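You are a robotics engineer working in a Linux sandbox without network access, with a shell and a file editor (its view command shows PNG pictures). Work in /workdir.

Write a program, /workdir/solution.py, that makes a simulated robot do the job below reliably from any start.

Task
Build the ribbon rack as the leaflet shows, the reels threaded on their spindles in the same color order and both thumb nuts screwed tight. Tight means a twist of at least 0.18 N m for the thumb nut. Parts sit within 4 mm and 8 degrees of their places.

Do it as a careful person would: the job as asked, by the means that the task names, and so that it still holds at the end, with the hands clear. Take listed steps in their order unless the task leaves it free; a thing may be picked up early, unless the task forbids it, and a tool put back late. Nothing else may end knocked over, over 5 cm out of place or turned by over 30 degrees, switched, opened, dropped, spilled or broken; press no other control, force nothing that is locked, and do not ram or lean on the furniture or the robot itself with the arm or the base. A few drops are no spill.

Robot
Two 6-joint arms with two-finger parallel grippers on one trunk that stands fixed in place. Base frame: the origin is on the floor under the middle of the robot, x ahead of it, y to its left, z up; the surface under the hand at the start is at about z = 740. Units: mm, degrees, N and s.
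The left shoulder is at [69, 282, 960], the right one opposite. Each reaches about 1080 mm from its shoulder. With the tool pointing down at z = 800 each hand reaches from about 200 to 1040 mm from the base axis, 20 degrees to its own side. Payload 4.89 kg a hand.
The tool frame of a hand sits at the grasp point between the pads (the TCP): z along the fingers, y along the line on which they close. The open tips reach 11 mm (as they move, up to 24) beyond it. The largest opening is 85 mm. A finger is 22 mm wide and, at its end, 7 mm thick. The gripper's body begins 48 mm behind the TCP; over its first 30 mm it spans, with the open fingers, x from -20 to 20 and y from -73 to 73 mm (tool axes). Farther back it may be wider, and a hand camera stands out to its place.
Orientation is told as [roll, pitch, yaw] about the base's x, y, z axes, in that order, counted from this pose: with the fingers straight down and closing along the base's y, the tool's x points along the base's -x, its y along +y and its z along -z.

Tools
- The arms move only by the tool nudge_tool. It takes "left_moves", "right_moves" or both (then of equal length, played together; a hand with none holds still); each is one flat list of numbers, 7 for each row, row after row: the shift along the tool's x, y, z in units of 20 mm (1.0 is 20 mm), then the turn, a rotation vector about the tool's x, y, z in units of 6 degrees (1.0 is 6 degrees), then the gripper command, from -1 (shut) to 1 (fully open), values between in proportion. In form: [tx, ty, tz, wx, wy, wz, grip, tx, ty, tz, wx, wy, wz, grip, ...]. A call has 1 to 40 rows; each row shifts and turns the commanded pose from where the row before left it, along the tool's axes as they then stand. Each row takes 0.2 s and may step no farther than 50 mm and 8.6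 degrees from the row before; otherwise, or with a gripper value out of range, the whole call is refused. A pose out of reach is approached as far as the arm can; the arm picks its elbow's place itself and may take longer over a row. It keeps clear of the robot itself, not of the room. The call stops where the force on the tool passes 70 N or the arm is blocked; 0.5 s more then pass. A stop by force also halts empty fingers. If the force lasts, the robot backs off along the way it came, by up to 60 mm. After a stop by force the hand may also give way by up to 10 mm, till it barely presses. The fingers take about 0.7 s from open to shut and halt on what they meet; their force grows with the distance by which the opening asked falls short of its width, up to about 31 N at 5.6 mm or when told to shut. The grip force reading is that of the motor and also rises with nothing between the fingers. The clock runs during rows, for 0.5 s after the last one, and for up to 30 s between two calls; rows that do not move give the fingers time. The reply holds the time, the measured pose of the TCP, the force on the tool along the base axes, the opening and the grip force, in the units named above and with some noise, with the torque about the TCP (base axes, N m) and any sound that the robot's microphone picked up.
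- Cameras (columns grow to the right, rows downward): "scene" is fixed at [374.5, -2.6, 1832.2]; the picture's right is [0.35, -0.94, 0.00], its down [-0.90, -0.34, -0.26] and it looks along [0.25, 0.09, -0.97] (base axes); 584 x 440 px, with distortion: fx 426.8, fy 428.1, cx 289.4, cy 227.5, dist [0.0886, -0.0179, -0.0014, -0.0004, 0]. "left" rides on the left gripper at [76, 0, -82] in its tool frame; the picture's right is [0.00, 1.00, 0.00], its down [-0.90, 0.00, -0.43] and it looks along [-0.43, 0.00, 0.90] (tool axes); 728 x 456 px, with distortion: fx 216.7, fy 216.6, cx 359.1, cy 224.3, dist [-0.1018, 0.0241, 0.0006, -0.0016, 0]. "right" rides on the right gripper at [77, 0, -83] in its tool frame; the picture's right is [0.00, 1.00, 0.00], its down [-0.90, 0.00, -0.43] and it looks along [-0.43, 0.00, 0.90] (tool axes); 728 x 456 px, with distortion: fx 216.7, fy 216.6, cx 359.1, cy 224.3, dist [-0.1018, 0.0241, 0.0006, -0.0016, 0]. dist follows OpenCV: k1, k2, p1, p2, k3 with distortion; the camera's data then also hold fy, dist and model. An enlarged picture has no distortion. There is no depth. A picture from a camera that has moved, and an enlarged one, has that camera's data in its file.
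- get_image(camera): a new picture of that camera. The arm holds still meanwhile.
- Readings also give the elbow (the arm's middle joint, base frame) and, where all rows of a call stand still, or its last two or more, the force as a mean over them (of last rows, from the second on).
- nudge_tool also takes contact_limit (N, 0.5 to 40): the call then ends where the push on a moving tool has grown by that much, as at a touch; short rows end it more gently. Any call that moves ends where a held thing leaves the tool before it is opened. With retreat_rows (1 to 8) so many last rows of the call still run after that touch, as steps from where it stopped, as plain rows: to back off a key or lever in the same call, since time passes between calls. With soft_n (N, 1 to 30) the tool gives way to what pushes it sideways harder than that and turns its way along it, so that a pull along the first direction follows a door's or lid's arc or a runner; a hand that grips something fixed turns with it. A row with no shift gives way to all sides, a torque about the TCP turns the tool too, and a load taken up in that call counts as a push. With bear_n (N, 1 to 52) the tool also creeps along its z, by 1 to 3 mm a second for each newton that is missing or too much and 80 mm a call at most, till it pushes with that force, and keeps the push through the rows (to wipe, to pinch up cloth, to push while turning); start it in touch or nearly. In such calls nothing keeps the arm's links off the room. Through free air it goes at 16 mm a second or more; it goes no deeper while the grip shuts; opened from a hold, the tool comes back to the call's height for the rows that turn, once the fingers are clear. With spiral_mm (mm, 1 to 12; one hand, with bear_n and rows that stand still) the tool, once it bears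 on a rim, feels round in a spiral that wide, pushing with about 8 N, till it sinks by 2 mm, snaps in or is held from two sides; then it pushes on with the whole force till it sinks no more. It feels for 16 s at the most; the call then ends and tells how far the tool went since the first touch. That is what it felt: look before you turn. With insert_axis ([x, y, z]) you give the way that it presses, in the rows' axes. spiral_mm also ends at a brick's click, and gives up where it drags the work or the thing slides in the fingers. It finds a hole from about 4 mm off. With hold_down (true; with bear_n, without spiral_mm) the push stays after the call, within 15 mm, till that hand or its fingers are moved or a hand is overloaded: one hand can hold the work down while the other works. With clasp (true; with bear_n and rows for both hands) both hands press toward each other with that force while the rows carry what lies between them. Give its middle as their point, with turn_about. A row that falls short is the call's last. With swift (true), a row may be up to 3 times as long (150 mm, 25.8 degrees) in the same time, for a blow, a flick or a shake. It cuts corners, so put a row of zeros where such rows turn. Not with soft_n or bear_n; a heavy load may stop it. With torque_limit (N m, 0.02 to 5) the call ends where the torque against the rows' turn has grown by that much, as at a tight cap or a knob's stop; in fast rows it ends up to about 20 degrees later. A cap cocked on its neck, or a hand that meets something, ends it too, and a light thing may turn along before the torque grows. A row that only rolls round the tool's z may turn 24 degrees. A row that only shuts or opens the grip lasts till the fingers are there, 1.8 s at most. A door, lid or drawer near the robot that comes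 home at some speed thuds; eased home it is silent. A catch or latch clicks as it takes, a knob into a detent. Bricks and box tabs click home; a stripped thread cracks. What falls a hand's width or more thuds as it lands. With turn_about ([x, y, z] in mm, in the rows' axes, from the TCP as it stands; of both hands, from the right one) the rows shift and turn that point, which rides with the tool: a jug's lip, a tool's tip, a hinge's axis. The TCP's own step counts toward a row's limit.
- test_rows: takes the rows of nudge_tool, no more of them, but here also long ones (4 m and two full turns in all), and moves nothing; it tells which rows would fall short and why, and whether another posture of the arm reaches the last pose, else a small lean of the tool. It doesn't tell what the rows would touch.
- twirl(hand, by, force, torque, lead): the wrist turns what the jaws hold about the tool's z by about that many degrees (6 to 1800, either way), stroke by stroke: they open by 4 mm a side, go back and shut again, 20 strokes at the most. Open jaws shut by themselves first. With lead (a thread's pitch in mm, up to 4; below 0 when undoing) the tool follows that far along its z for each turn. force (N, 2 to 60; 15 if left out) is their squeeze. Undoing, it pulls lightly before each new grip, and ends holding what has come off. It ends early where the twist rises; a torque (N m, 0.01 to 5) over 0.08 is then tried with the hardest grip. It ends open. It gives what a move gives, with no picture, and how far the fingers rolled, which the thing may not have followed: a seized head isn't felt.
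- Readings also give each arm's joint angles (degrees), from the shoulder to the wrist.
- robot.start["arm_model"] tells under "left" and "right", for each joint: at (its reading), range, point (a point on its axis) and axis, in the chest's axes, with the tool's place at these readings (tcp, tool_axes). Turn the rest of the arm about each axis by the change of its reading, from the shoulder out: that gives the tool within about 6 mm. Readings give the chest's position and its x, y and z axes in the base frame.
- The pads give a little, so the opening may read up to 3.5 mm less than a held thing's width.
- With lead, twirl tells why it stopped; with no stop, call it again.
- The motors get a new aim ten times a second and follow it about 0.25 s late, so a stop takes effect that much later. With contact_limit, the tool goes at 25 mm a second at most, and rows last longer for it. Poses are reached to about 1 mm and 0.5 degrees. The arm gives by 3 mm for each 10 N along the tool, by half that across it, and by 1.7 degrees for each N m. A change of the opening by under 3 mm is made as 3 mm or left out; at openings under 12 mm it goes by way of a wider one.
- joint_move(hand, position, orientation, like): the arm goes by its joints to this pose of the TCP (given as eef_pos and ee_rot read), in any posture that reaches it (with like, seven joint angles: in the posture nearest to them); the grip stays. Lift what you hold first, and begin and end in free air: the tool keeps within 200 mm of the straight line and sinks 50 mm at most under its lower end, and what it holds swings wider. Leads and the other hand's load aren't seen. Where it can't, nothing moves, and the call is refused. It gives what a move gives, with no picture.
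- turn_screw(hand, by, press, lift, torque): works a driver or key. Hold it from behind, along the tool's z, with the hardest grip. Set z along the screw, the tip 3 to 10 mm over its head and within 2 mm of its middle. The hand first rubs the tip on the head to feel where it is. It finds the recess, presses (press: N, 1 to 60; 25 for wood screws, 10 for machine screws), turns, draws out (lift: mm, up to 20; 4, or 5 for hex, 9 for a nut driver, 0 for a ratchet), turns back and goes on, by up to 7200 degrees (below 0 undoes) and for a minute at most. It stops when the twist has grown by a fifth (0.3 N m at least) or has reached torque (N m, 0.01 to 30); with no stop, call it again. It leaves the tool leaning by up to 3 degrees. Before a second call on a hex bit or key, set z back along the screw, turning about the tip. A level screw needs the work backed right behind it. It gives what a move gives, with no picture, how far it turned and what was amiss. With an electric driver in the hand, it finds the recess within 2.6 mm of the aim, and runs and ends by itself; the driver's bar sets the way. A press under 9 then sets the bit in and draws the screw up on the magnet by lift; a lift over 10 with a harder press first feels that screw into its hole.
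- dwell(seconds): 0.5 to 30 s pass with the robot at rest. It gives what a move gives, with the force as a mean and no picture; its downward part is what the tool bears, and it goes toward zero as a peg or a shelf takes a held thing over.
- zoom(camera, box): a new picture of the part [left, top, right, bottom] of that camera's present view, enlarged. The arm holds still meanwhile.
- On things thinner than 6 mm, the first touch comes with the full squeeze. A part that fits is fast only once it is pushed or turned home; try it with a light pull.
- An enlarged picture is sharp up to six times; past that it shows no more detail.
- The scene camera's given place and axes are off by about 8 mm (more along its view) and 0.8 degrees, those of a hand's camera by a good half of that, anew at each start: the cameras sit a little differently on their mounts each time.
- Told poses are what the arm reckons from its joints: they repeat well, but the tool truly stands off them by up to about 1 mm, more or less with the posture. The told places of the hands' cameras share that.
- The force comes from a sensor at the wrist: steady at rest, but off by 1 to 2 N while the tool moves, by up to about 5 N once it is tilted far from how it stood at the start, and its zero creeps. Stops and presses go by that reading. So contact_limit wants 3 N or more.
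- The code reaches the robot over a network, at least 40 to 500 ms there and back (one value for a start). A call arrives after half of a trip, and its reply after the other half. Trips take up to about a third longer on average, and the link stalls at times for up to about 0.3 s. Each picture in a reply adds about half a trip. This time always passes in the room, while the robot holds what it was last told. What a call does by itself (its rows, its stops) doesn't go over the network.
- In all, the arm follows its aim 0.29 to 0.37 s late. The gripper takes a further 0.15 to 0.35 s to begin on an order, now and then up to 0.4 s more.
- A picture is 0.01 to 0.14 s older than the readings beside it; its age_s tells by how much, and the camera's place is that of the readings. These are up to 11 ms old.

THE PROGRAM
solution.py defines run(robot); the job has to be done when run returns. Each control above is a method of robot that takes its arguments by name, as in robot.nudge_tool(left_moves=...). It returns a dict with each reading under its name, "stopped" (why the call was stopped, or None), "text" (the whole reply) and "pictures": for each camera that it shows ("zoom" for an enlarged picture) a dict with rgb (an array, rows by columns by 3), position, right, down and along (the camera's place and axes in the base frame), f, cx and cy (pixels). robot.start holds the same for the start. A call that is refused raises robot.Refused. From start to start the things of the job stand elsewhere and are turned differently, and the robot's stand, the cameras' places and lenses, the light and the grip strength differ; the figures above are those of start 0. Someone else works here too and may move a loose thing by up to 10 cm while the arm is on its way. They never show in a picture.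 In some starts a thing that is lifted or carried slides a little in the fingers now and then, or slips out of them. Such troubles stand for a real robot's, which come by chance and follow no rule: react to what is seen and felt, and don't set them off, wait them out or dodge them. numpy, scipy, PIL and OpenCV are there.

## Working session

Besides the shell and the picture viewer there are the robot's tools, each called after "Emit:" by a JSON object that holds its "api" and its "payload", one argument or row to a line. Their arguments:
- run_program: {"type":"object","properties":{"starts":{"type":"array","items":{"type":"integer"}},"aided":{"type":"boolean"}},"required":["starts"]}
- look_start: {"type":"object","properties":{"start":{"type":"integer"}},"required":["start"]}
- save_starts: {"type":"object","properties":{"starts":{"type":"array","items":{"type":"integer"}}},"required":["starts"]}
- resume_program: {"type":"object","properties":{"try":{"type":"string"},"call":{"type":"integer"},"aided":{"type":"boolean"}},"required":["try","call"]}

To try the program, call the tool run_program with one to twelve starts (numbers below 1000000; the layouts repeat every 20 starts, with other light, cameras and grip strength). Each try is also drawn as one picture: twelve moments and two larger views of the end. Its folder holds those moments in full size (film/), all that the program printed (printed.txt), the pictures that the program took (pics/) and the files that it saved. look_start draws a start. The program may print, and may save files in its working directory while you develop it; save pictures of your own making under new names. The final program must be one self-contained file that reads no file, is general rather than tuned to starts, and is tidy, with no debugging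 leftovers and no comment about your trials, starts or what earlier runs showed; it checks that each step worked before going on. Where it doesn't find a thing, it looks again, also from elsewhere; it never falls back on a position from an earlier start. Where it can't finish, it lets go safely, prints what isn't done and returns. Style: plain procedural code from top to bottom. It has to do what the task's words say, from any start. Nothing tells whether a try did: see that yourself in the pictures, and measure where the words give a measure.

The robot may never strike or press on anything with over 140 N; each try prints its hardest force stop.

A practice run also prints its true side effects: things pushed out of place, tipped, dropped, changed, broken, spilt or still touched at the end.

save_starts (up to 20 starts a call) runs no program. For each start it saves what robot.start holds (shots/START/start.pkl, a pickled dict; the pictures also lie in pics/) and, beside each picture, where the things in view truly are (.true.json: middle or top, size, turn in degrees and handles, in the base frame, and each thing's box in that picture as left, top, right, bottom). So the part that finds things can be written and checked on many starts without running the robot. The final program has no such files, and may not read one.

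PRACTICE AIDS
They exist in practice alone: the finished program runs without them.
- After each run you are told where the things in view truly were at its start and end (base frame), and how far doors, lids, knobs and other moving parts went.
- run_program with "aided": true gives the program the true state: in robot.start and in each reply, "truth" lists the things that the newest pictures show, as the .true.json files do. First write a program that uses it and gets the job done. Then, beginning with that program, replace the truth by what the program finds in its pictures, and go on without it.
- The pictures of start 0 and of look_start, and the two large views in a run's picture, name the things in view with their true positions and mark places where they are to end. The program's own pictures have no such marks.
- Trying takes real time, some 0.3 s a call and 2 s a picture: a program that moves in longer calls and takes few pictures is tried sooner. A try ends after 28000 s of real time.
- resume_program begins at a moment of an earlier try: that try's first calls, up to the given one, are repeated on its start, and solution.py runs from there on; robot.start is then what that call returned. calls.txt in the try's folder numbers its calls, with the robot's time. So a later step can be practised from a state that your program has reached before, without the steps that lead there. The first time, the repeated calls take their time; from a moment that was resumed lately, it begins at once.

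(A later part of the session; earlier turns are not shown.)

```bash
cd /workdir && cat src/70_steps.py src/90_run.py
```

```text
# ---------------------------------------------------------------- the leaflet's steps

def grips_for(hand, kind, roll, places, yaws):
    """Grips (cost, pose) on a part that let the hand bring it to its place, the upright ones at the least cost."""
    pitches = (0,) if kind == "nut" and not roll else (0, -8, 8, -16, 16, -24, 24)
    grips = [(abs(pitch) / 3, grip_pose(kind, roll, yaw, pitch, end))
             for yaw in yaws for pitch in pitches for end in ((1, -1) if roll else (1,))]
    return [(cost, grip) for cost, grip in grips if roll or gets_to(hand, places, grip)]


def passing_place(giver, grips):
    """A pose of the giver's part at which the other hand can take it, and that hand's grip."""
    taker, part, options = OTHER[giver], world["held"][giver], []
    for ahead, yaw, (cost, grip) in product((-120, -190), range(0, 360, 15), grips):
        pose = frame(world["base"][:3, 3] + (ahead, 0, 185), (0, 0, yaw)) @ spin(x=-part["roll"] / 2)
        tools = {giver: pose @ inverse(part["grip"]), taker: pose @ grip}
        if all(reachable(hand, tool) and SIGN[hand] * tool[1, 2] < -0.45 for hand, tool in tools.items()):
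            cost += sum(wrist_roll(hand, tool) / 60 + 4 * SIGN[hand] * tool[1, 2] - 3 * min(tool[2, 0], 0)
                        for hand, tool in tools.items())
            options.append((cost - ahead / 100, pose, grip))
    for _, pose, grip in sorted(options, key=lambda option: option[0])[:40]:
        if (can_follow(giver, *route(giver, pose @ inverse(part["grip"]), world["mat"] + 160))
                and can_follow(taker, *route(taker, pose @ grip @ shift(z=-95), world["mat"] + 200), pose @ grip)):
            return pose, grip
    raise Setback(f"the {part['kind']} cannot be passed to the {taker} hand")


def hand_over(giver, places):
    """Passes a part that is held by its flank or its underside to the other hand, which grips it by its top."""
    taker, part = OTHER[giver], world["held"][giver]
    kind = part["kind"]
    yaws = (90, 270) if kind == "nut" else (0, 180)
    if SIGN[giver] * world["aim"][giver][1, 3] < 150:
        park(giver)
    park(taker)
    pose, grip = passing_place(giver, grips_for(taker, kind, 0, places, yaws) or grips_for(taker, kind, 0, [], yaws))
    carry(giver, pose)
    world["opening"][taker] = GRIPS[kind][0][1] + 8
    travel(taker, pose @ grip @ shift(z=-85), world["mat"] + 200, step=30)
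    goal = line_up(giver, pose, 4, both=True) @ grip
    world["way out"][taker] = goal @ shift(z=-75)
    move(taker, goal @ shift(z=-60), step=15)
    if feel(taker, goal, 6) > 3:
        raise Setback(f"the {taker} hand does not get round the {kind}")
    grasp(taker, part, 0, grip)
    del world["way out"][taker]
    let_go(giver, 90)
    park(giver)
    return taker


def handiest(point, place):
    """The hand on the point's side, unless it has to stretch farther to bring a thing from there to the place."""
    poses = [hand_pose(spot + (0, 0, 60)) for spot in (point, place[:3, 3])]
    return min(HANDS, key=lambda hand: max(700, *(stretch(hand, pose) for pose in poses)) - SIGN[hand] * point[1] / 20)


def fetch(kind, place):
    """Has a hand hold such a part by its top, in a way that lets it reach the place. Returns the hand."""
    places = [world["base"] @ place @ turn for turn in ways_of(kind)]
    hand = next((hand for hand in HANDS if world["held"][hand]), None)
    if not hand:
        hand, thing = locate(kind, None, lambda point: handiest(point, places[0]))
        if thing["pose"][2, 1] < -0.7:
            thing["pose"] = thing["pose"] @ spin(z=180)
        roll = max(GRIPS[kind], key=lambda roll: (thing["pose"] @ spin(x=roll))[2, 2])
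        yaws = range(0, 360, 15) if kind == "nut" else (0, 180)
        pick(hand, thing, grips_for(hand, kind, roll, places, yaws) or grips_for(hand, kind, roll, [], yaws), roll)
    if world["held"][hand]["roll"]:
        return hand_over(hand, places)
    if kind == "hoop" or world["held"][hand]["setbacks"]:
        gauge(hand)
    return hand


def sight_part(hand, kind, place, spread, reels, blockers):
    """Looks from two sides at a part that should be at this place in the rack. Returns it as a thing."""
    pose = world["base"] @ place
    part = {"kind": kind, "reels": reels, "views": [], "spread": np.array(spread)}
    hull = np.vstack([apply(where, hull_points(shape)) for shape, where in pieces(kind, pose, reels)])
    outward = np.sign(place[1, 3]) if abs(place[1, 3]) > 20 else 0
    for pitch, across in ((5, 50 * outward), (-20, -25 * outward)):
        point = pose[:3, 3] + across * world["base"][:3, 1]
        look = viewpoint(hand, point, 175, yaw_of(world["base"]), pitch, 0 if world["held"][hand] else 8)
        travel(hand, look, world["mat"] + 145, step=30)
        part["views"].append(close_up(hand, hull, 8))
    fits = [(doubt, fit_held(part["views"], part, shift(z=rise * spread[2]) @ pose, loose * part["spread"], 3 * loose,
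                             blockers + held_parts(hand)))
            for rise, loose, doubt in ((0, 1, 0), (2.7, 1, 0.04), (0, 2.5, 0.08))]
    _, (share, poses, reels, _) = max(fits, key=lambda trial: trial[1][0] - trial[0])
    return dict(part, pose=poses[0], reels=reels, score=share, misfit=None)


def remeasure(hand, side, kind):
    """The pose in the base's frame that a side has now, as the side itself or its stud shows it."""
    _, place, _ = world["built"][f"{side} side"]
    blockers = [(shape, pose) for shape, pose in rack_parts() if shape is not SHAPES["side"]]
    part = sight_part(hand, kind, place, (1, 0.6, 0.2, 0.5, 0.1, 0.4), {}, blockers)
    if part["score"] < 0.45:
        raise Setback(f"the {side} side is not seen in its place")
    return inverse(world["base"]) @ part["pose"]


def sits(part, place):
    """Whether a part is at this place in the rack, well within what the task allows."""
    seat = world["base"] @ place
    return (np.linalg.norm(middle_of(part) - middle_of(dict(part, pose=seat))) < 3.2
            and np.linalg.norm(turn_of(inverse(seat) @ part["pose"])) < 6)


def sign_off(hand, name, kind, place, reels, least=0.6):
    """Checks that a part just put in sits in its place, and notes it as built; if not, takes it up again."""
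    part = sight_part(hand, kind, place, (1.2, 0.8, 1.5, 1.5, 1.2, 0.7), reels, rack_parts())
    # An outline that is found well below the place is that of the part underneath.
    if part["score"] < least or (part["pose"] - world["base"] @ place)[2, 3] < -3:
        world["things"].append(dict(part, views=[], score=1.0))
        raise Setback(f"the {name} is not seen in its place")
    if not sits(part, place):
        find_base(hand)
    if not sits(part, place):
        pick(hand, part, grips_for(hand, kind, 0, [], (0, 180)))
        raise Setback(f"the {name} does not sit in its place")
    world["built"][name] = (kind, place, part["reels"])


def landed(name):
    """Whether a part that left the fingers over its place sits there, though that try failed."""
    hand, *part = world["offered"].pop(name, [None])
    if not hand or world["held"][hand]:
        return False
    find_base(hand)
    sign_off(hand, name, *part, least=0.76)
    return True


def fit_bar(name, kind, place, hover):
    """Puts a side, a keeper strip or the hoop in its place."""
    if landed(name):
        return
    hand = fetch(kind, place)
    world["offered"][name] = (hand, kind, place, {})
    find_base(hand)
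    if kind == "side":
        measure_held(hand)
    if kind == "keeper":
        place = remeasure(hand, name.split()[0], "side") @ KEEPER_PLACE
    seat = facing(hand, world["base"] @ place, EITHER_WAY)
    carry(hand, shift(z=hover + 12) @ seat)
    insert(hand, seat, hover)
    let_go(hand, 60)
    sign_off(hand, name, kind, place, {})


def fit_side(side):
    fit_bar(f"{side} side", "side", SIDE_PLACES[side], 22)


def fit_keeper(side):
    fit_bar(f"{side} keeper", "keeper", SIDE_PLACES[side] @ KEEPER_PLACE, 23)


def fit_hoop():
    fit_bar("hoop", "hoop", HOOP_PLACE, 27)


def threading_place(grip):
    """Where to hold the spindle for a reel in this grip, and the right hand's pose to look at it from."""
    pitch = np.degrees(np.arcsin(-inverse(grip)[0, 2]))
    for yaw in (60, 80, 100, 45):
        station = frame(world["base"][:3, 3] + (-110, 50, 173 - 4 * pitch), (0, 0, yaw))
        poses = [station @ OUTWARD @ shift(*spot) @ inverse(grip)
                 for spot in ((50 - 1.5 * pitch, -85, 155), (0, 0, 135), (0, 0, 40))]
        if can_follow("right", *poses):
            return station, poses[0]
    raise Setback("the right hand cannot bring the reel to the spindle")


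def hold_out(end, grip):
    """Holds this end (1 or -1) of the spindle out to the right hand, and measures it with both cameras.

    Returns the frame in its middle whose z runs out along that end, and the right hand's pose."""
    station, lookout = threading_place(grip)
    level = station @ spin(z=0 if end < 0 else 180)
    travel("right", lookout, world["mat"] + 130, step=35)
    return line_up("left", level, 3, both=True) @ inverse(level) @ station @ OUTWARD, lookout


def push_reel_on(tip, goal):
    """Pushes the reel in the right hand over the spindle's tip and along it; it may leave the fingers on the way."""
    try:
        if feel("right", tip, 6, 2) or feel("right", goal, 7, 4) > 1.5:
            raise Setback("the reel does not go onto the spindle")
    except Setback:
        if world["held"]["right"]:
            raise


def thread_reel(colour, end, x):
    """Threads a reel onto this end of the spindle in the left hand, to so far from the spindle's middle."""
    spindle = world["held"]["left"]
    if not world["held"]["right"]:
        _, thing = locate("reel", colour, lambda point: "right")
        pick("right", thing, [((15 - pitch) / 8, grip_pose("reel", 0, yaw, pitch))
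                              for yaw in range(0, 360, 15) for pitch in (15, 7, 0, -10)])
    reel = world["held"]["right"]
    axis, lookout = hold_out(end, reel["grip"])
    move("right", axis @ shift(z=125) @ inverse(reel["grip"]), step=20)
    now = measure_held("right")
    if reel["misfit"] and min(reel["misfit"], key=reel["misfit"].get) != colour:
        move("right", lookout, step=25)
        put_down("right")
        raise Setback(f"the reel in the hand is not {colour}")
    bias = world["aim"]["right"] @ reel["grip"] @ inverse(now)
    clear, near, *goals = [bias @ axis @ shift(z=z) @ inverse(reel["grip"]) for z in (125, 113, 95, x + 11)]
    world["way out"]["right"] = clear
    move("right", near, step=10)
    push_reel_on(*goals)
    world["held"]["right"] = None
    spindle["reels"][colour] = end * x
    set_opening("right", 72)
    move("right", clear, lookout, step=25)
    del world["way out"]["right"]
    measure_held("left", both=True)
    move("right", hand_pose(lookout[:3, 3] + (0, -60, 0)))
    if spindle["seen"][colour] < 0.6:
        del spindle["reels"][colour]
        raise Setback(f"the {colour} reel did not stay on the spindle")


def push_home(colours, end):
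    """Pushes the two reels on this end of the spindle up to its collar, with the right hand's fingertips."""
    tips = shift(z=3) @ hand_pose((0, 0, 0), 0, 15) @ shift(z=-tip_depth(32))
    world["opening"]["right"] = 32
    axis, lookout = hold_out(end, inverse(tips))
    clear, near, beyond = [axis @ shift(z=z) @ tips for z in (110, 82, 48)]
    move("right", clear, near, step=20)
    world["way out"]["right"] = clear
    if feel("right", beyond, 4, 1.6) > 13:
        raise Setback("the reels do not go up to the collar")
    world["held"]["left"]["reels"].update(zip(colours, (25 * end, 47 * end)))
    move("right", clear, lookout, step=25)
    del world["way out"]["right"]
    move("right", hand_pose(lookout[:3, 3] + (0, -60, 0)))


def fit_spindle(row):
    """Takes a spindle by its collar in the left hand, threads its four reels and lays it in the sides' slots."""
    name = f"{row} spindle"
    left_outer, left_inner, right_inner, right_outer = COLOUR_ORDER[row]
    if landed(name):
        return
    if not world["held"]["left"]:
        _, thing = locate("spindle", None, lambda point: "left")
        pick("left", thing, [(0, grip_pose("spindle", 0, yaw, 0)) for yaw in (0, 180)])
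        carry("left", facing("left", frame(world["base"][:3, 3] + (-110, 250, 113)), EITHER_WAY))
    for end, colours in ((1, (left_inner, left_outer)), (-1, (right_inner, right_outer))):
        for colour, x in zip(colours, (32, 54)):
            if colour not in threaded():
                thread_reel(colour, end, x)
        if not world["held"]["right"]:
            push_home(colours, end)
    spindle = world["held"]["left"]
    world["offered"][name] = ("left", "spindle", SPINDLE_PLACES[row], spindle["reels"])
    find_base("left", 90)
    place = world["base"] @ SPINDLE_PLACES[row]
    seat = next((place @ spin(x=lean) for lean in range(0, -40, -4)
                 if gets_to("left", [shift(z=12) @ place @ spin(x=lean)], inverse(spindle["grip"]))), place)
    carry("left", shift(z=62) @ seat)
    insert("left", seat, 54, (0.7, 0.9, 2.5))
    let_go("left", 70)
    sign_off("left", name, "spindle", SPINDLE_PLACES[row], spindle["reels"])


def roll_nut(hand, centre, roll):
    """Turns the held nut about its centre, bearing lightly on it, till the wrist has this roll."""
    turn = roll - arm_state(hand, world["aim"][hand])[3]
    yaws = 8 * np.sign(turn) * np.arange(abs(turn) // 8 + 1)
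    play(hand, [about(centre, (0, 0, yaw)) @ world["aim"][hand] for yaw in yaws], bear_n=3)


def start_nut(side):
    """Sets a thumb nut on the side's stud, turns it back till it sinks onto it, and on till its thread has taken."""
    hand = fetch("nut", SIDE_PLACES[side] @ NUT_PLACE)
    find_base(hand)
    place = frame((remeasure(hand, side, "stud") @ NUT_PLACE)[:3, 3])
    seat = facing(hand, world["base"] @ place, ANY_WAY)
    carry(hand, shift(z=26) @ seat)
    world["started"][side] = (hand, place)
    pose = line_up(hand, shift(z=15) @ seat, (0.7, 0.7, 1.5))
    start = read_pose(hand)
    lower(hand, pose, shift(z=6) @ seat, 4)
    centre = (pose + read_pose(hand) - start)[:3, 3]
    roll_nut(hand, centre, 135)
    # A nut that has caught the thread would lift the side: arm and camera must agree before it is taken up again.
    if (pose + read_pose(hand) - start - seat)[2, 3] > 8.5 and (measure_held(hand) - seat)[2, 3] > 8.5:
        raise Setback("the nut does not sink onto the stud")
    world["held"][hand] = None
    roll_nut(hand, centre, -135)
    set_opening(hand, 35)


def sight_nut(side):
    """Looks at the side's stud. Returns how far over its seat the nut on it is, or infinity if there is none."""
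    hand, place = world["started"][side]
    find_base(hand)
    nut = sight_part(hand, "nut", place, (1.5, 1.5, 1.2, 1.5, 1.5, 0), {}, rack_parts())
    if nut["score"] < 0.72:
        return np.inf
    x, y, height = (inverse(world["base"]) @ nut["pose"] - place)[:3, 3]
    world["started"][side] = (hand, shift(x, y) @ place)
    return height


def fit_nut(side):
    """Screws a thumb nut down on the side's keeper strip, till the wrist feels it tight."""
    if side not in world["started"] or any(world["held"].values()) or np.isinf(sight_nut(side)):
        start_nut(side)
    hand, place = world["started"][side]
    spot = apply(world["base"] @ place @ grip_pose("nut", 0, 0, 0), (0, 0, -2))
    if np.linalg.norm(world["aim"][hand][:3, 3] - spot) > 15:
        around = hand_pose(spot, arm_state(hand, hand_pose(spot))[0])
        world["opening"][hand] = 38
        travel(hand, shift(z=25) @ around, world["mat"] + 145)
        feel(hand, around, 6)
    for _ in range(5):
        aim = world["aim"][hand]
        move(hand, hand_pose((*aim[:2, 3], spot[2]), yaw_of(aim @ spin(y=180))))
        report = command("twirl", hand=hand, by=1800, torque=TIGHTENING, lead=1.0)["text"]
        world["aim"][hand], world["opening"][hand] = read_pose(hand), max(read_gap(hand), 38)
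        if "stopped" in report:
            break
    set_opening(hand, world["opening"][hand])
    move(hand, shift(z=45) @ world["aim"][hand], step=15)
    if sight_nut(side) > 3 or "torque asked for" not in report:
        raise Setback(f"the {side} nut is not tight")
    world["built"][f"{side} nut"] = ("nut", place, {})


def prepare():
    """Finds the base, calibrates both cameras on it, and surveys the table for fixtures and parts."""
    base = spot_base()
    world["fence"] = base[1, 3] - ELBOW_ROOM
    for hand in ("right", "left"):
        park(OTHER[hand])
        world["base"] = base = calibrate(hand, base)
        world["mat"] = base[2, 3] - 22
        colour = colour_at(take_picture(hand), base, np.vstack([circle(r, -22)[8:29] for r in (125, 137, 150)]))
        world["mat colour"][hand] = np.log(colour + 5)
        if hand == "right":
            find_fixtures(hand)
        for spot in FIRST_SPOTS[hand]:
            survey(hand, spot, STANCES, as_delivered=True)


# ---------------------------------------------------------------- the job

def back_off():
    """Takes both hands up, clear of the things."""
    for hand in ("right", "left"):
        if not world["held"][hand]:
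            set_opening(hand, max(world["opening"][hand], 35))
        if hand in world["way out"]:
            move(hand, world["way out"].pop(hand), step=10)
        if world["aim"][hand][2, 3] < world["mat"] + 130:
            move(hand, at_height(hand, world["aim"][hand], world["mat"] + 135), step=15)


def persist(step, *arguments):
    """Does a step, and again after each setback while there is headway. Returns the last setback if it fails."""
    failures = []
    while True:
        world["retrying"] = bool(failures)
        try:
            if failures:
                back_off()
            for hand, part in world["held"].items():
                if part and (on_rim(part) or part["setbacks"] == 2 and part["kind"] != "spindle"):
                    put_down(hand)
            return step(*arguments)
        except Setback as setback:
            for part in filter(None, world["held"].values()):
                part["setbacks"] += 1
            failures += [len(threaded())] * setback.weight
            if failures.count(failures[-1]) > PATIENCE:
                return setback


def clear_away():
    """Lays down what the hands still hold, and takes them away from the rack."""
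    for hand in ("right", "left"):
        if world["held"][hand]:
            put_down(hand)
        park(hand)


def run(robot):
    """Does the leaflet's steps in their order; where one cannot be done, it lets go and tells what is left."""
    begin(robot)
    world.update({"mat": MAT_HEIGHT, "mat colour": {}, "things": [], "holders": [], "built": {}, "offered": {},
                  "started": {}, "blocked": [], "tried": [], "fallen": [], "way out": {},
                  "held": {hand: None for hand in HANDS}})
    steps = [("finding the kit", prepare),
             ("the right side", fit_side, "right"), ("the left side", fit_side, "left"),
             ("the back spindle", fit_spindle, "back"), ("the front spindle", fit_spindle, "front"),
             ("the right keeper strip", fit_keeper, "right"), ("the left keeper strip", fit_keeper, "left"),
             ("the right thumb nut", fit_nut, "right"), ("the left thumb nut", fit_nut, "left"),
             ("the guide hoop", fit_hoop)]
    for done, (_, *step) in enumerate(steps):
        setback = persist(*step)
        if setback:
            print(f"Stopped, as {setback}. Not done: {', '.join(name for name, *_ in steps[done:])}.")
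            persist(back_off)
            break
    else:
        print("The ribbon rack is built.")
    persist(clear_away)
```

```bash
cd /workdir && cat src/40_motion.py; cat src/dbg.py; cat dev.py
```

```text
# ---------------------------------------------------------------- the robot

HANDS = ("left", "right")
OTHER = {"left": "right", "right": "left"}
SIGN = {"left": 1, "right": -1}
world = {}


class Setback(Exception):
    """A step went wrong and can be tried again; the weight tells how much patience that costs."""

    def __init__(self, message, weight=1):
        super().__init__(message)
        self.weight = weight


def command(name, **arguments):
    """Calls one of the robot's controls and keeps its readings."""
    try:
        reply = getattr(world["robot"], name)(**arguments)
    except world["robot"].Refused as refusal:
        raise Setback(f"{name} was refused: {refusal}")
    if "left_eef_pos" in reply:
        world["reading"] = reply
    return reply


def read_pose(hand):
    pose = frame(world["reading"][hand + "_eef_pos"])
    pose[:3, :3] = Rotation.from_euler("xyz", world["reading"][hand + "_ee_rot"], degrees=True).as_matrix()
    return pose @ spin(y=180)


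def read_gap(hand):
    return world["reading"][hand + "_finger_gap"]


def arm_state(hand, pose):
    """For a tool pose: the arm's heading, its forearm's end from the shoulder, the tool's lean and its roll."""
    wrist = apply(pose, (0, 0, -242)) - world["shoulder"][hand]
    heading = np.arctan2(wrist[1], wrist[0]) + SIGN[hand] * np.arcsin(min(1, 134 / np.hypot(*wrist[:2])))
    normal = np.array([-np.sin(heading), np.cos(heading), 0])
    forearm = wrist - 100 * unit(np.cross(pose[:3, 2], normal))
    lean = turned_onto((0, 0, -1), pose[:3, 2])
    roll = (yaw_of(inverse(lean) @ pose @ spin(y=180)) - np.degrees(heading) + 180) % 360 - 180
    return np.degrees(heading), forearm - normal * (forearm @ normal), turn_of(lean), roll


def stretch(hand, pose):
    return np.linalg.norm(arm_state(hand, pose)[1])


def wrist_roll(hand, pose):
    return abs(arm_state(hand, pose)[3])


def reachable(hand, *poses):
    """Whether the arm gets to all these poses, with its wrist bent and its forearm clear of the wall on the right."""
    for pose in poses:
        heading, forearm, _, roll = arm_state(hand, pose)
        if not (230 < np.linalg.norm(forearm) < 808 and abs(roll) < 160 and abs((spin(z=-heading) @ pose)[1, 2]) < 0.94
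                and world["shoulder"][hand][1] + forearm[1] > world["fence"]):
            return False
    return True


def between(hand, start, end, step, turn, ease):
    """Poses along a straight line; the wrist rolls the way round that its joint allows."""
    (heading0, _, lean0, roll0), (heading1, _, lean1, roll1) = arm_state(hand, start), arm_state(hand, end)

    def pose_at(k):
        yaw = (1 - k) * (heading0 + roll0) + k * (heading1 + roll1)
        return frame((1 - k) * start[:3, 3] + k * end[:3, 3], (1 - k) * lean0 + k * lean1) @ hand_pose((0, 0, 0), yaw)

    swing = max(np.linalg.norm(turn_of(inverse(pose_at(k)) @ pose_at(k + 0.02))) for k in (0, 0.5, 0.98)) / 0.02
    ramp = 2 if ease else 0
    count = int(np.ceil(max(distance(start, end) / step, swing / turn, 1) - 1e-6)) + ramp
    speeds = np.minimum(np.minimum(np.arange(count), np.arange(count)[::-1]) + 1, ramp + 1)
    return [pose_at(k) for k in np.cumsum(speeds) / speeds.sum()]


def lose(hand):
    """Notes that the hand's part has fallen, and where to look for it first."""
    part, world["held"][hand] = world["held"][hand], None
    below = (read_pose(hand) @ part["grip"])[:2, 3] - part["pose"][:2, 3]
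    world["things"].append(dict(part, pose=shift(*below) @ part["pose"], views=[], score=1.0))
    world["fallen"] = [middle_of(world["things"][-1])]
    raise Setback(f"the {part['kind']} slipped out of the {hand} hand")


def lag(hand):
    """How far the hand is from its commanded pose, with a degree counted as 3 mm."""
    error = inverse(world["aim"][hand]) @ read_pose(hand)
    return max(np.linalg.norm(error[:3, 3]), 3 * np.linalg.norm(turn_of(error)))


def rows_for(hand, poses):
    """The rows that lead from the hand's commanded pose through these poses."""
    steps = [inverse(before) @ after for before, after in zip([world["aim"][hand], *poses], poses)]
    grip = world["opening"][hand] / 42.5 - 1
    return {hand + "_moves": [float(x) for step in steps for x in (*step[:3, 3] / 20, *turn_of(step) / 6, grip)]}


def path(hand, waypoints, step, turn, ease):
    """Poses along straight lines from the hand's commanded pose through the waypoints."""
    return [pose for start, end in zip([world["aim"][hand], *waypoints], waypoints)
            for pose in between(hand, start, end, step, turn, ease)]


def can_follow(hand, *waypoints):
    """Whether the robot reckons that the hand could go through these poses."""
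    rows = rows_for(hand, path(hand, waypoints, 150, 20, ease=False))
    return "fall short" not in command("test_rows", **rows)["text"]


def play(hand, poses, **options):
    """Sends the hand through these poses, one a row. Returns why it was stopped, or None."""
    for first in range(0, len(poses), 40):
        batch = poses[first:first + 40]
        reply = command("nudge_tool", **rows_for(hand, batch), **options)
        stopped, world["aim"][hand] = reply["stopped"], batch[-1]
        if "out of reach" in reply["text"] and lag(hand) > 5:
            stopped = "it is out of reach"
        if stopped or "bear_n" in options:
            # A touch or a push changes the commanded position, but not the commanded attitude.
            world["aim"][hand] = frame((read_pose(hand) - batch[-1])[:3, 3]) @ batch[-1]
            if not options or lag(hand) > 5:
                world["aim"][hand] = read_pose(hand)
        for holder, part in world["held"].items():
            if part and read_gap(holder) < max(part["gap"] - 5, part["gap"] / 3):
                lose(holder)
        if stopped:
            return stopped
    return None


def move(hand, *waypoints, step=40.0, turn=8.2, slack=5.0):
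    """Moves through free air by way of these poses; the rows' drift is made up where it exceeds the slack."""
    stopped = play(hand, path(hand, waypoints, step, turn, ease=True) + [waypoints[-1]])
    if not stopped and lag(hand) > slack:
        force = np.linalg.norm(command("dwell", seconds=1.0)[hand + "_ft_force"])
        short, tilt = lag(hand), np.hypot(*read_pose(hand)[:2, 2])
        # The sensor's zero is the farther off the more the tool is tilted.
        if short > slack and force > 8 + 9 * tilt:
            stopped = "it presses on something"
        elif short > slack:
            world["aim"][hand] = read_pose(hand)
            stopped = "it fell short" if short > 15 else play(hand, path(hand, waypoints[-1:], 10, 4, ease=True))
    if stopped:
        raise Setback(f"the {hand} hand did not get there: {stopped}")


def at_height(hand, pose, z):
    """The pose raised to this height, and drawn toward the shoulder as far as the arm's reach asks."""
    inward = unit((world["shoulder"][hand] - pose[:3, 3]) * [1, 1, 0])
    raised = [frame(k * inward + (0, 0, z - pose[2, 3])) @ pose for k in range(0, 100, 5)]
    return next((pose for pose in raised if stretch(hand, pose) < 810), raised[0])


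def off_fixtures(points):
    """The distance from these points to the leaflet's stand or the tub."""
    return min((gap_to(SHAPES[kind], pose, points) for kind, pose in world["fixtures"].items()), default=99)


def route(hand, goal, height):
    """Waypoints that lead up to this height at least, across clear of the leaflet, and down to the goal."""
    gripper = gripper_points(world["opening"][hand])
    routes = [[at_height(hand, pose, z) for pose in (world["aim"][hand], goal) if pose[2, 3] < z - 1] + [goal]
              for z in height + np.arange(0, 200, 45)]
    rooms = [min(20, *(off_fixtures(apply(pose, gripper)) for pose in path(hand, way, 30, 15, ease=False)))
             for way in routes]
    return next(way for way, room in zip(routes, rooms) if room > max(rooms) - 5)


def travel(hand, goal, height, step=40.0):
    move(hand, *route(hand, goal, height), step=step, slack=2.5)


def feel(hand, goal, limit, step=4.0):
    """Moves straight to the goal, but stops at a touch. Returns how far it still is from the goal."""
    stopped = play(hand, path(hand, [goal], step, 2, ease=False), contact_limit=limit)
    return max(distance(read_pose(hand), goal), 0.01) if stopped else 0.0


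def set_opening(hand, opening):
    world["opening"][hand] = float(np.clip(opening, 0, 85))
    play(hand, [world["aim"][hand]])


# ---------------------------------------------------------------- the hands' cameras

def take_picture(hand, box=None):
    """A view from the hand's camera, enlarged to the box if there is one."""
    if box is None:
        picture = command("get_image", camera=hand)["pictures"][hand]
    else:
        picture = command("zoom", camera=hand, box=[int(x) for x in box])["pictures"]["zoom"]
    return make_view(hand, picture)


def make_view(hand, picture):
    """A picture with its camera's calibrated pose, and the tool's pose as the camera's place tells it."""
    told = frame(picture["position"])
    told[:3, :3] = Rotation.from_matrix(np.stack([picture[k] for k in ("right", "down", "along")], 1)).as_matrix()
    mounts = world["mounts"][hand]
    mounts.append(inverse(read_pose(hand)) @ told)
    world["mount"][hand] = frame(np.median([m[:3, 3] for m in mounts], 0), np.median([turn_of(m) for m in mounts], 0))
    tool = told @ inverse(world["mount"][hand])
    leaflet = [(SHAPES[kind], pose) for kind, pose in world["fixtures"].items() if kind == "leaflet"]
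    return {"image": cv2.GaussianBlur(picture["rgb"].astype(np.float32), (0, 0), 0.7),
            "pose": told @ world["correction"][hand], "tool": tool, "hand": hand,
            "f": picture["f"], "fy": picture.get("fy", picture["f"]), "cx": picture["cx"], "cy": picture["cy"],
            "dist": picture.get("dist", np.zeros(5)), "blockers": [(gripper_shape(read_gap(hand)), tool), *leaflet]}


def close_up(hand, points, margin):
    """An enlarged view that shows these base-frame points and a margin (mm) around them."""
    lens = dict(world["lens"][hand], pose=read_pose(hand) @ world["mount"][hand] @ world["correction"][hand])
    height, width = lens["image"].shape[:2]
    around = (np.reshape(points, (-1, 1, 3)) + margin * np.vstack([np.eye(3), -np.eye(3)])).reshape(-1, 3)
    pixels = np.clip(project(lens, around), 0, (width, height))
    half = np.array([width, height]) * np.clip((np.ptp(pixels, axis=0) / (width, height)).max(), 1 / 6, 0.8) / 2
    middle = np.clip((pixels.min(0) + pixels.max(0)) / 2, half, (width, height) - half)
    return take_picture(hand, [*(middle - half), *(middle + half)])


def looking_at(point, away, yaw=0.0, pitch=0.0, slant=10.0):
    """The tool pose from which the camera sees the point from that far, at a slant from the tool's direction."""
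    turned = hand_pose((0, 0, 0), yaw, pitch)
    sight = np.array([-np.sin(np.radians(slant)), 0, np.cos(np.radians(slant))])
    return frame(point) @ turned @ inverse(frame(world["mount"]["left"][:3, 3] + away * sight))


def begin(robot):
    """Notes what the start tells about the arms and their cameras."""
    world.clear()
    start = robot.start
    world.update(robot=robot, reading=start, fence=-np.inf, fixtures={}, mount={},
                 mounts={hand: [] for hand in HANDS}, correction={hand: np.eye(4) for hand in HANDS})
    world["aim"] = {hand: read_pose(hand) for hand in HANDS}
    world["opening"] = {hand: 85.0 for hand in HANDS}
    world["shoulder"] = {hand: np.add(start["chest position"], start["arm_model"][hand]["point"][0]) for hand in HANDS}
    world["lens"] = {hand: make_view(hand, start["pictures"][hand]) for hand in HANDS}

# ======== debug wrappers (development only)
import pickle, sys, time, traceback
np.set_printoptions(precision=2,suppress=True,linewidth=200)
LOG=open('log.txt','w'); META=[]; NC=[0]; T0=time.time()
def log(*a):
    print(f"[{NC[0]} {world.get('reading',{}).get('t',0):.0f}s]",*a,file=LOG); LOG.flush()
def P6(T): return np.r_[T[:3,3],turn_of(T)]
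_command=command
def command(name,**k):
    NC[0]+=1
    if NC[0]>LIMIT or NS[0]>MAXSET: raise RuntimeError('dev limit')
    r=_command(name,**k)
    if name not in('zoom','get_image','dwell'):
        extra=[l for l in r['text'].split('\n') if not l.startswith(('t:','left_','right_','chest','left joints','right joints'))]
        h=k.get('hand') or ('left' if 'left_moves' in k else 'right')
        opts={a:b for a,b in k.items() if not a.endswith('_moves')}
        if (extra or r.get('stopped') or opts) and h+'_eef_pos' in r: log('  call',name,h,opts,r[h+'_eef_pos'],'F',r[h+'_ft_force'],'M',r[h+'_moment'],'gap',r[h+'_finger_gap'],'|',' / '.join(extra).replace('the force on the tool changed by as much as was asked','touch').replace('; the commanded pose is now the measured one','')[:400])
    return r
_make_view=make_view
def make_view(hand,picture):
    v=_make_view(hand,picture); v['n']=NC[0]
    META.append(('view',NC[0],{k:x for k,x in v.items() if k not in('image','blockers')},read_gap(hand)))
    return v
_fit=fit
def fit(views,shape,pose,*a,**k):
    P,s=_fit(views,shape,pose,*a,**k)
    name=[n for n,x in SHAPES.items() if x is shape]
    META.append(('fit',[v['n'] for v in views],name[0] if name else shape,pose,P,s,a))
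    return P,s
_run=run
def run(robot):
    try: _run(robot)
    except Exception:
        log(traceback.format_exc()); print(traceback.format_exc()[-100:])
    finally:
        log('real time',time.time()-T0); checkpoint('end')
        pickle.dump(META,open('meta.pkl','wb'))
        pickle.dump(slim(world),open('world.pkl','wb'))
LIMIT=1200; MAXSET=12; NS=[0]; RESUME=None; STOP=None; SKIP=(); CK=[-1]
_begin=begin
def begin(robot):
    if RESUME: world['robot']=robot
    else: _begin(robot)
def slim(x):
    if isinstance(x,dict): return {k:(v[:,:,:0] if k=='image' else slim(v)) for k,v in x.items() if k not in('robot','pictures')}
    if isinstance(x,list): return [slim(v) for v in x]
    return x
def checkpoint(name):
    w=slim(world); w['NC']=NC[0]; w['things']=[dict(t,views=[]) for t in w['things']]
    pickle.dump(w,open(f'ck{name}.pkl','wb'))
_persist=persist
def persist(step,*a):
    CK[0]+=1; k=CK[0]
    if step.__name__ in('back_off','clear_away'): return _persist(step,*a)
    if RESUME and k==0:
        w=pickle.load(open(f'/workdir/{RESUME[0]}/ck{RESUME[1]}.pkl','rb')); NC[0]=w.pop('NC'); world.update(w)
        for t in world['things']: t.setdefault('views',[]); t.setdefault('reels',{})
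        for n,(a,b,c) in world['built'].items():
            if a=='side': b[2,3]=54
        world.setdefault('fence',world['base'][1,3]-ELBOW_ROOM); world.setdefault('offered',{}); world.setdefault('fixtures',{}); world.update(blocked=[],tried=[],fallen=[])
        if len(RESUME)>2:
            world['reading']=world['robot'].start; world['aim']={h:read_pose(h) for h in HANDS}; world['opening']={h:85. for h in HANDS}; NC[0]=RESUME[2]
            for k_,x,y in RESUME[3:]: world['things'].append({'kind':k_,'pose':frame((x,y,760)),'views':[],'score':1.0,'reels':{},'misfit':None})
    if (RESUME and k<RESUME[1]) or k in SKIP or (STOP and k>=STOP): return None
    log('=== step',k,step.__name__,a); checkpoint(k)
    return _persist(step,*a)
_Setback=Setback
class Setback(_Setback):
    def __init__(s,m,weight=1): log('SETBACK',m); NS[0]+=1+7*('was found' in m); super().__init__(m,weight)
def wrap(name,fmt):
    f=globals()[name]
    def g(*a,**k):
        r=f(*a,**k); log(name,*fmt(r,*a)); return r
    g.__name__=name; globals()[name]=g
_lag=lag
def lag(hand):
    r=_lag(hand)
    if r>2.5 and world.get('lagn')!=NC[0]: world['lagn']=NC[0]; log('LAG',hand,round(r,1),P6(world['aim'][hand]@spin(y=180)),P6(read_pose(hand)@spin(y=180)))
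    return r
_fit_held=fit_held
def fit_held(views,part,pose,*a):
    r=_fit_held(views,part,pose,*a)
    META.append(('fit',[v['n'] for v in views],part['kind'],pose,r[1][0],r[0],a[:2],r[2]))
    return r
def lastshare(): return round(float([m for m in META if m[0]=='fit'][-1][5]),2)
def th(t): return f"{t['kind']}{'/'+min(t['misfit'],key=t['misfit'].get) if t.get('misfit') else ''}@{t['pose'][0,3]:.0f},{t['pose'][1,3]:.0f},{t['pose'][2,3]:.0f} t{np.degrees(np.arccos(min(1,t['pose'][2,2]))):.0f} {t['score']:.2f}"
wrap('calibrate',lambda r,h,b:(h,P6(world['correction'][h]),P6(r)))
wrap('sight_fixture',lambda r,v,k,c:(k,round(float(r[0]),2),r[1] is not None and (r[1]-world['base'])[:3,3].round()))
_play0=play
def play(hand,poses,**o):
    if world.get('fixtures'):
        g=gripper_points(world['opening'][hand]); m=min(off_fixtures(apply(p,g)) for p in poses)
        if m<30: log('NEARFIX',hand,round(m,1),(poses[-1]-world['base'])[:3,3].round())
    return _play0(hand,poses,**o)
_route=route
def route(hand,goal,height):
    r=_route(hand,goal,height)
    if len(r)>1 and r[0][2,3]>height+1: log('RAISED',hand,round(r[0][2,3]-height))
    return r
wrap('prepare',lambda r:([th(t) for t in world['things']]))
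wrap('examine',lambda r,h,t:(h,th(t),'->',r and (th(r),round(float(r['share']),2),*terr(t['kind'],r['pose']),*[round(float(x),2) for x in sorted((r['misfit'] or {}).values())[:2]])))
wrap('survey',lambda r,h,s,k,*a:(h,s,[th(t) for t in world['things'] if t['kind'] in k] if len(k)==1 else ''))
wrap('passing_place',lambda r,*a:(P6(r[0]),P6(r[1]))); wrap('choose_grip',lambda r,h,t,g,o:(len(g),r[0] is not None and P6(r[0]@spin(y=180)),'room',round(r[1],1))); wrap('landed',lambda r,n:(n,r)); wrap('lay_flat',lambda r,h,t:(h,)); wrap('feel_round',lambda r,*a:(round(r,1),)); wrap('hand_over',lambda r,*a:(r,)); wrap('put_down',lambda r,h:(h,))
wrap('pick',lambda r,h,t,*a:(h,th(t),P6(t['pose']),'gap',read_gap(h),'share',lastshare()))
wrap('measure_held',lambda r,h,*a:(h,world['held'][h]['kind'],P6(spin(y=180)@inverse(read_pose(h))@r),lastshare(),*terr(world['held'][h]['kind'],r),*[f"{c[:3]}{x:.1f}" for c,x in world['held'][h]['seen'].items()]))
wrap('line_up',lambda r,h,t,*a:(h,'err',r[:3,3]-t[:3,3],turn_of(r@inverse(t))))
wrap('lower',lambda r,*a:('high',round(r,2)))
wrap('find_base',lambda r,*a:(P6(world['base']),lastshare()))
wrap('sight_part',lambda r,h,k,pl,*a:(k,P6(inverse(pl)@inverse(world['base'])@r['pose']),round(float(r['score']),2),*terr(k,r['pose']),*[f'{x:.1f}' for x in r['reels'].values()]))

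TRUTH={}; NAMES={'base':'rack base','side':'slotted side','spindle':'spindle','reel':'ribbon reel','keeper':'keeper strip','nut':'thumb nut','hoop':'guide hoop'}
MID={'base':(0,0,-11),'side':(0,0,-26.5),'spindle':(0,0,0),'reel':(0,0,-11),'keeper':(0,0,-7.75),'nut':(0,0,-7),'hoop':(0,0,-23.5)}
_command2=command
def command(name,**k):
    r=_command2(name,**k)
    if r.get('truth') is not None and r.get('pictures'): TRUTH['now']=r['truth']; META.append(('truth',NC[0],r['truth']))
    return r
def terr(kind,pose):
    t=TRUTH.get('now') or []
    if kind=='stud': return ()
    if isinstance(t,dict): t=t.get('things') or [x for v in t.values() for x in (v['things'] if isinstance(v,dict) else v)]
    c=[apply(pose,MID[kind])-x['centre'] for x in t if x['name']==NAMES[kind]]
    return ('TE',str(min(c,key=np.linalg.norm).round(1))) if c else ()

DROP={}; DR={}; SEED=0
_play=play; _rows_for=rows_for
def rows_for(hand,poses):
    r=_rows_for(hand,poses)
    if DR.pop('now',None):
        x=r[hand+'_moves']; g=min(1,(read_gap(hand)+14)/42.5-1)
        for k in range(max(0,len(poses)-3),len(poses)): x[7*k+6]=g
    return r
def play(hand,poses,**o):
    part=world['held'][hand]
    if DROP and part and not o and len(poses)>3 and part['kind'] in DROP:
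        rng=DR.setdefault('rng',np.random.default_rng(int(abs(world['base'][0,3])*1000)+SEED))
        p,lo,hi=DROP[part['kind']]; key=(part['kind'],CK[0],len(threaded()) if part['kind']=='reel' else 0)
        if key not in DR: DR[key]=rng.integers(lo,hi) if rng.random()<p else 1e9
        k=DR[key]; DR[key]-=len(poses)
        if k<len(poses):
            DR[key]=1e9; k=int(min(max(k,0)+4,40)); DR['now']=1; log('FORCED DROP',part['kind'],list(part['reels']))
            gap,part['gap']=part['gap'],0; _play(hand,poses[:k]); part['gap']=gap
            log('  dropped at',read_pose(hand)[:3,3]-world['base'][:3,3]); _play(hand,[world['aim'][hand]]); _play(hand,[world['aim'][hand]]*3)
    return _play(hand,poses,**o)
_feel=feel
def feel(hand,goal,limit,step=4.0):
    r=_feel(hand,goal,limit,step)
    if step==1.6: log('PUSH short',round(r,1),'F',world['reading']['left_ft_force'])
    return r
def reel_truth():
    t=TRUTH.get('now') or []
    if isinstance(t,dict): t=t.get('things') or [x for v in t.values() for x in (v['things'] if isinstance(v,dict) else v)]
    sp=[np.array(x['centre']) for x in t if x['name']=='spindle' and x['centre'][2]>830]
    return sorted(round(float(np.linalg.norm((np.array(x['centre'])-sp[0])[:2])),1) for x in t if sp and x['name']=='ribbon reel' and x['centre'][2]>830)
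wrap('line_up',lambda r,h,*a:('true reels',reel_truth()) if world['held'][h]['kind']=='spindle' else ())

NUTOFF=None; NO={}
_remeasure=remeasure
def remeasure(hand,side,kind):
    r=_remeasure(hand,side,kind)
    if kind=='stud' and NUTOFF and side not in NO:
        rng=np.random.default_rng(int(abs(world['base'][0,3])*1000)); a=rng.uniform(0,6.28); m=rng.uniform(*NUTOFF); NO[side]=1
        log('FORCED OFFSET',round(m,1),round(np.degrees(a))); r=shift(m*np.cos(a),m*np.sin(a))@r
    return r
import glob,pickle,numpy as np,cv2
src=''.join(open(f).read() for f in sorted(glob.glob('/workdir/src/[0-8]*.py')))
exec(compile(src,'src','exec'))
np.set_printoptions(precision=2,suppress=True,linewidth=170)
def tool_of(r,h):
    T=np.eye(4); T[:3,:3]=Rotation.from_euler('xyz',r[h+'_ee_rot'],degrees=True).as_matrix()@np.diag([-1.,1,-1]); T[:3,3]=r[h+'_eef_pos']; return T
def told(pic):
    T=np.eye(4); T[:3,:3]=np.stack([pic['right'],pic['down'],pic['along']],1); u,_,v=np.linalg.svd(T[:3,:3]); T[:3,:3]=u@v; T[:3,3]=pic['position']; return T
def mkview(pic,r=None,h=None,corr=np.eye(4)):
    v=dict(image=cv2.GaussianBlur(pic['rgb'].astype(np.float32),(0,0),0.7),pose=told(pic)@corr,f=pic['f'],fy=pic.get('fy',pic['f']),cx=pic['cx'],cy=pic['cy'],dist=pic.get('dist',np.zeros(5)),blockers=[],rgb=pic['rgb'])
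    if h: v['tool']=tool_of(r,h); v['blockers']=[(gripper_shape(r[h+'_finger_gap']),v['tool'])]; v['hand']=h
    return v
def load(f,corr=np.eye(4)):
    d=pickle.load(open(f,'rb')); return mkview(d['pic'],d['r'],d['hand'],corr)
def draw(view,items,sc=1,blockers=()):
    im=cv2.resize(np.clip(view['image'],0,255).astype(np.uint8)[:,:,::-1],None,fx=sc,fy=sc,interpolation=cv2.INTER_CUBIC).copy()
    for shape,pose in items:
        e=find_edges(view,shape,pose,1.0,blockers)
        if e is None: continue
        ok=np.abs(nearest(edge_errors(e,view,pose)))<np.maximum(0.5,0.8/e['scale'])
        for p,o in zip(e['pixels'],ok): cv2.circle(im,tuple(int(x) for x in ((p+.5)*sc-.5)*16),14,(0,255,0) if o else (0,0,255),-1,cv2.LINE_AA,4)
    return im
def tile(ims,cols,f='v/m.png',sc=1):
    if sc!=1: ims=[cv2.resize(i,None,fx=sc,fy=sc,interpolation=cv2.INTER_AREA) for i in ims]
    h=max(i.shape[0] for i in ims);w=max(i.shape[1] for i in ims); rows=(len(ims)+cols-1)//cols
    M=np.zeros((rows*h,cols*w,3),np.uint8)
    for k,i in enumerate(ims): M[k//cols*h:k//cols*h+i.shape[0],k%cols*w:k%cols*w+i.shape[1]]=i
    cv2.imwrite(f,M)
def unproj(view,uv,z=None,x=None,y=None):
    d=view['pose'][:3,:3]@[(uv[0]-view['cx'])/view['f'],(uv[1]-view['cy'])/view['f'],1]; o=view['pose'][:3,3]
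    k,val=(2,z) if z is not None else (0,x) if x is not None else (1,y)
    return o+d*(val-o[k])/d[k]
def six(q): return frame(q[:3],q[3:6])
C11={'left':six([1.46,2.13,-0.08,-0.42,-0.12,0]),'right':six([2.19,-3.34,-9.05,0.14,0.02,0.31])}
def ortho(view,origin,u,v,w,h,res=0.15,grid=10):
    a=(np.arange(int(w/res))*res-w/2); b=(np.arange(int(h/res))*res-h/2)
    P=np.array(origin,float)+a[None,:,None]*np.array(u)+b[:,None,None]*np.array(v)
    im=np.clip(sample(view,project(view,P)),0,255).astype(np.uint8)[:,:,::-1].copy()
    for x in np.arange(-200,200,grid):
        i=int(round((x+w/2)/res)); j=int(round((x+h/2)/res))
        if 0<=i<im.shape[1]: im[::4,i]=(0,255,0); cv2.putText(im,str(x),(i+1,10),0,0.35,(0,0,255),1)
        if 0<=j<im.shape[0]: im[j,::4]=(0,255,0); cv2.putText(im,str(x),(0,j-1),0,0.35,(0,0,255),1)
    return im
def rundir(n,s=None): return sorted(glob.glob(f'/workdir/runs/{n:03d}_*'+('' if s is None else f'start{s}')))[0]
_meta={}
def meta(d):
    if d not in _meta: _meta[d]=pickle.load(open(d+'/meta.pkl','rb'))
    return _meta[d]
def getview(d,n):
    vs=[x for x in meta(d) if x[0]=='view' and x[1]>0]; k=[x[1] for x in vs].index(n); m=vs[k]; v=dict(m[2])
    fs=[f for f in sorted(glob.glob(f'{d}/pics/*.png'),key=lambda f:int(f.split('/')[-1].split('_')[0])) if not f.split('/')[-1].startswith('000')]
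    f=fs[k+len(fs)-len(vs)]
    v['image']=cv2.GaussianBlur(cv2.imread(f)[:,:,::-1].astype(np.float32),(0,0),0.7); v['blockers']=[(gripper_shape(m[3]),v['tool'])]; v['gap']=m[3]; v['n']=n
    return v
def label(im,t): cv2.putText(im,str(t),(4,20),0,0.7,(0,0,255),2); return im
def showviews(d,ns,cols=3,sc=0.7,fits=True):
    ims=[]
    for n in ns:
        dd,n=(n if isinstance(n,tuple) else (d,n))
        v=getview(dd,n); last={}
        for x in meta(dd):
            if fits and x[0]=='fit' and n in x[1]: last[x[2]]=max(last.get(x[2],(0,)),(x[5],pieces(x[2],x[4],x[7] if len(x)>7 else {})),key=lambda t:t[0])
        ims.append(label(draw(v,[p for l in last.values() if l[0] for p in l[1]]),n))
    tile(ims,cols,sc=sc)
def fitdims(builder,p0,views,pose,free6=(),reach=1.5,it=4):
    """fit shape dims p (and pose dofs) to views"""
    p=np.r_[p0,np.zeros(len(free6))].astype(float); n=len(p0)
    def P(p):
        s=np.zeros(6); s[list(free6)]=p[n:]; return pose@six(s)
    def cost(p,w):
        t=0;c=0
        for v in views:
            e=find_edges(v,builder(*p[:n]),P(p),reach)
            if e is None: continue
            er=nearest(edge_errors(e,v,P(p))); t+=np.exp(-(er/w)**2).sum(); c+=len(er)
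        return -t/c
    from scipy.optimize import minimize
    for w in (0.7,0.35):
        r=minimize(cost,p,args=(w,),method='Nelder-Mead',options=dict(initial_simplex=np.vstack([p,p+0.4*np.eye(len(p))]),xatol=0.02,fatol=1e-3,maxfev=500)); p=r.x
    return p,-r.fun,P(p)
```

```bash
cd /workdir && cp solution.py final4.py && rm -rf src_final4 && cp -r src src_final4 && python3 -m py_compile solution.py && awk 'length>120' solution.py | wc -l
```

```text
0
```

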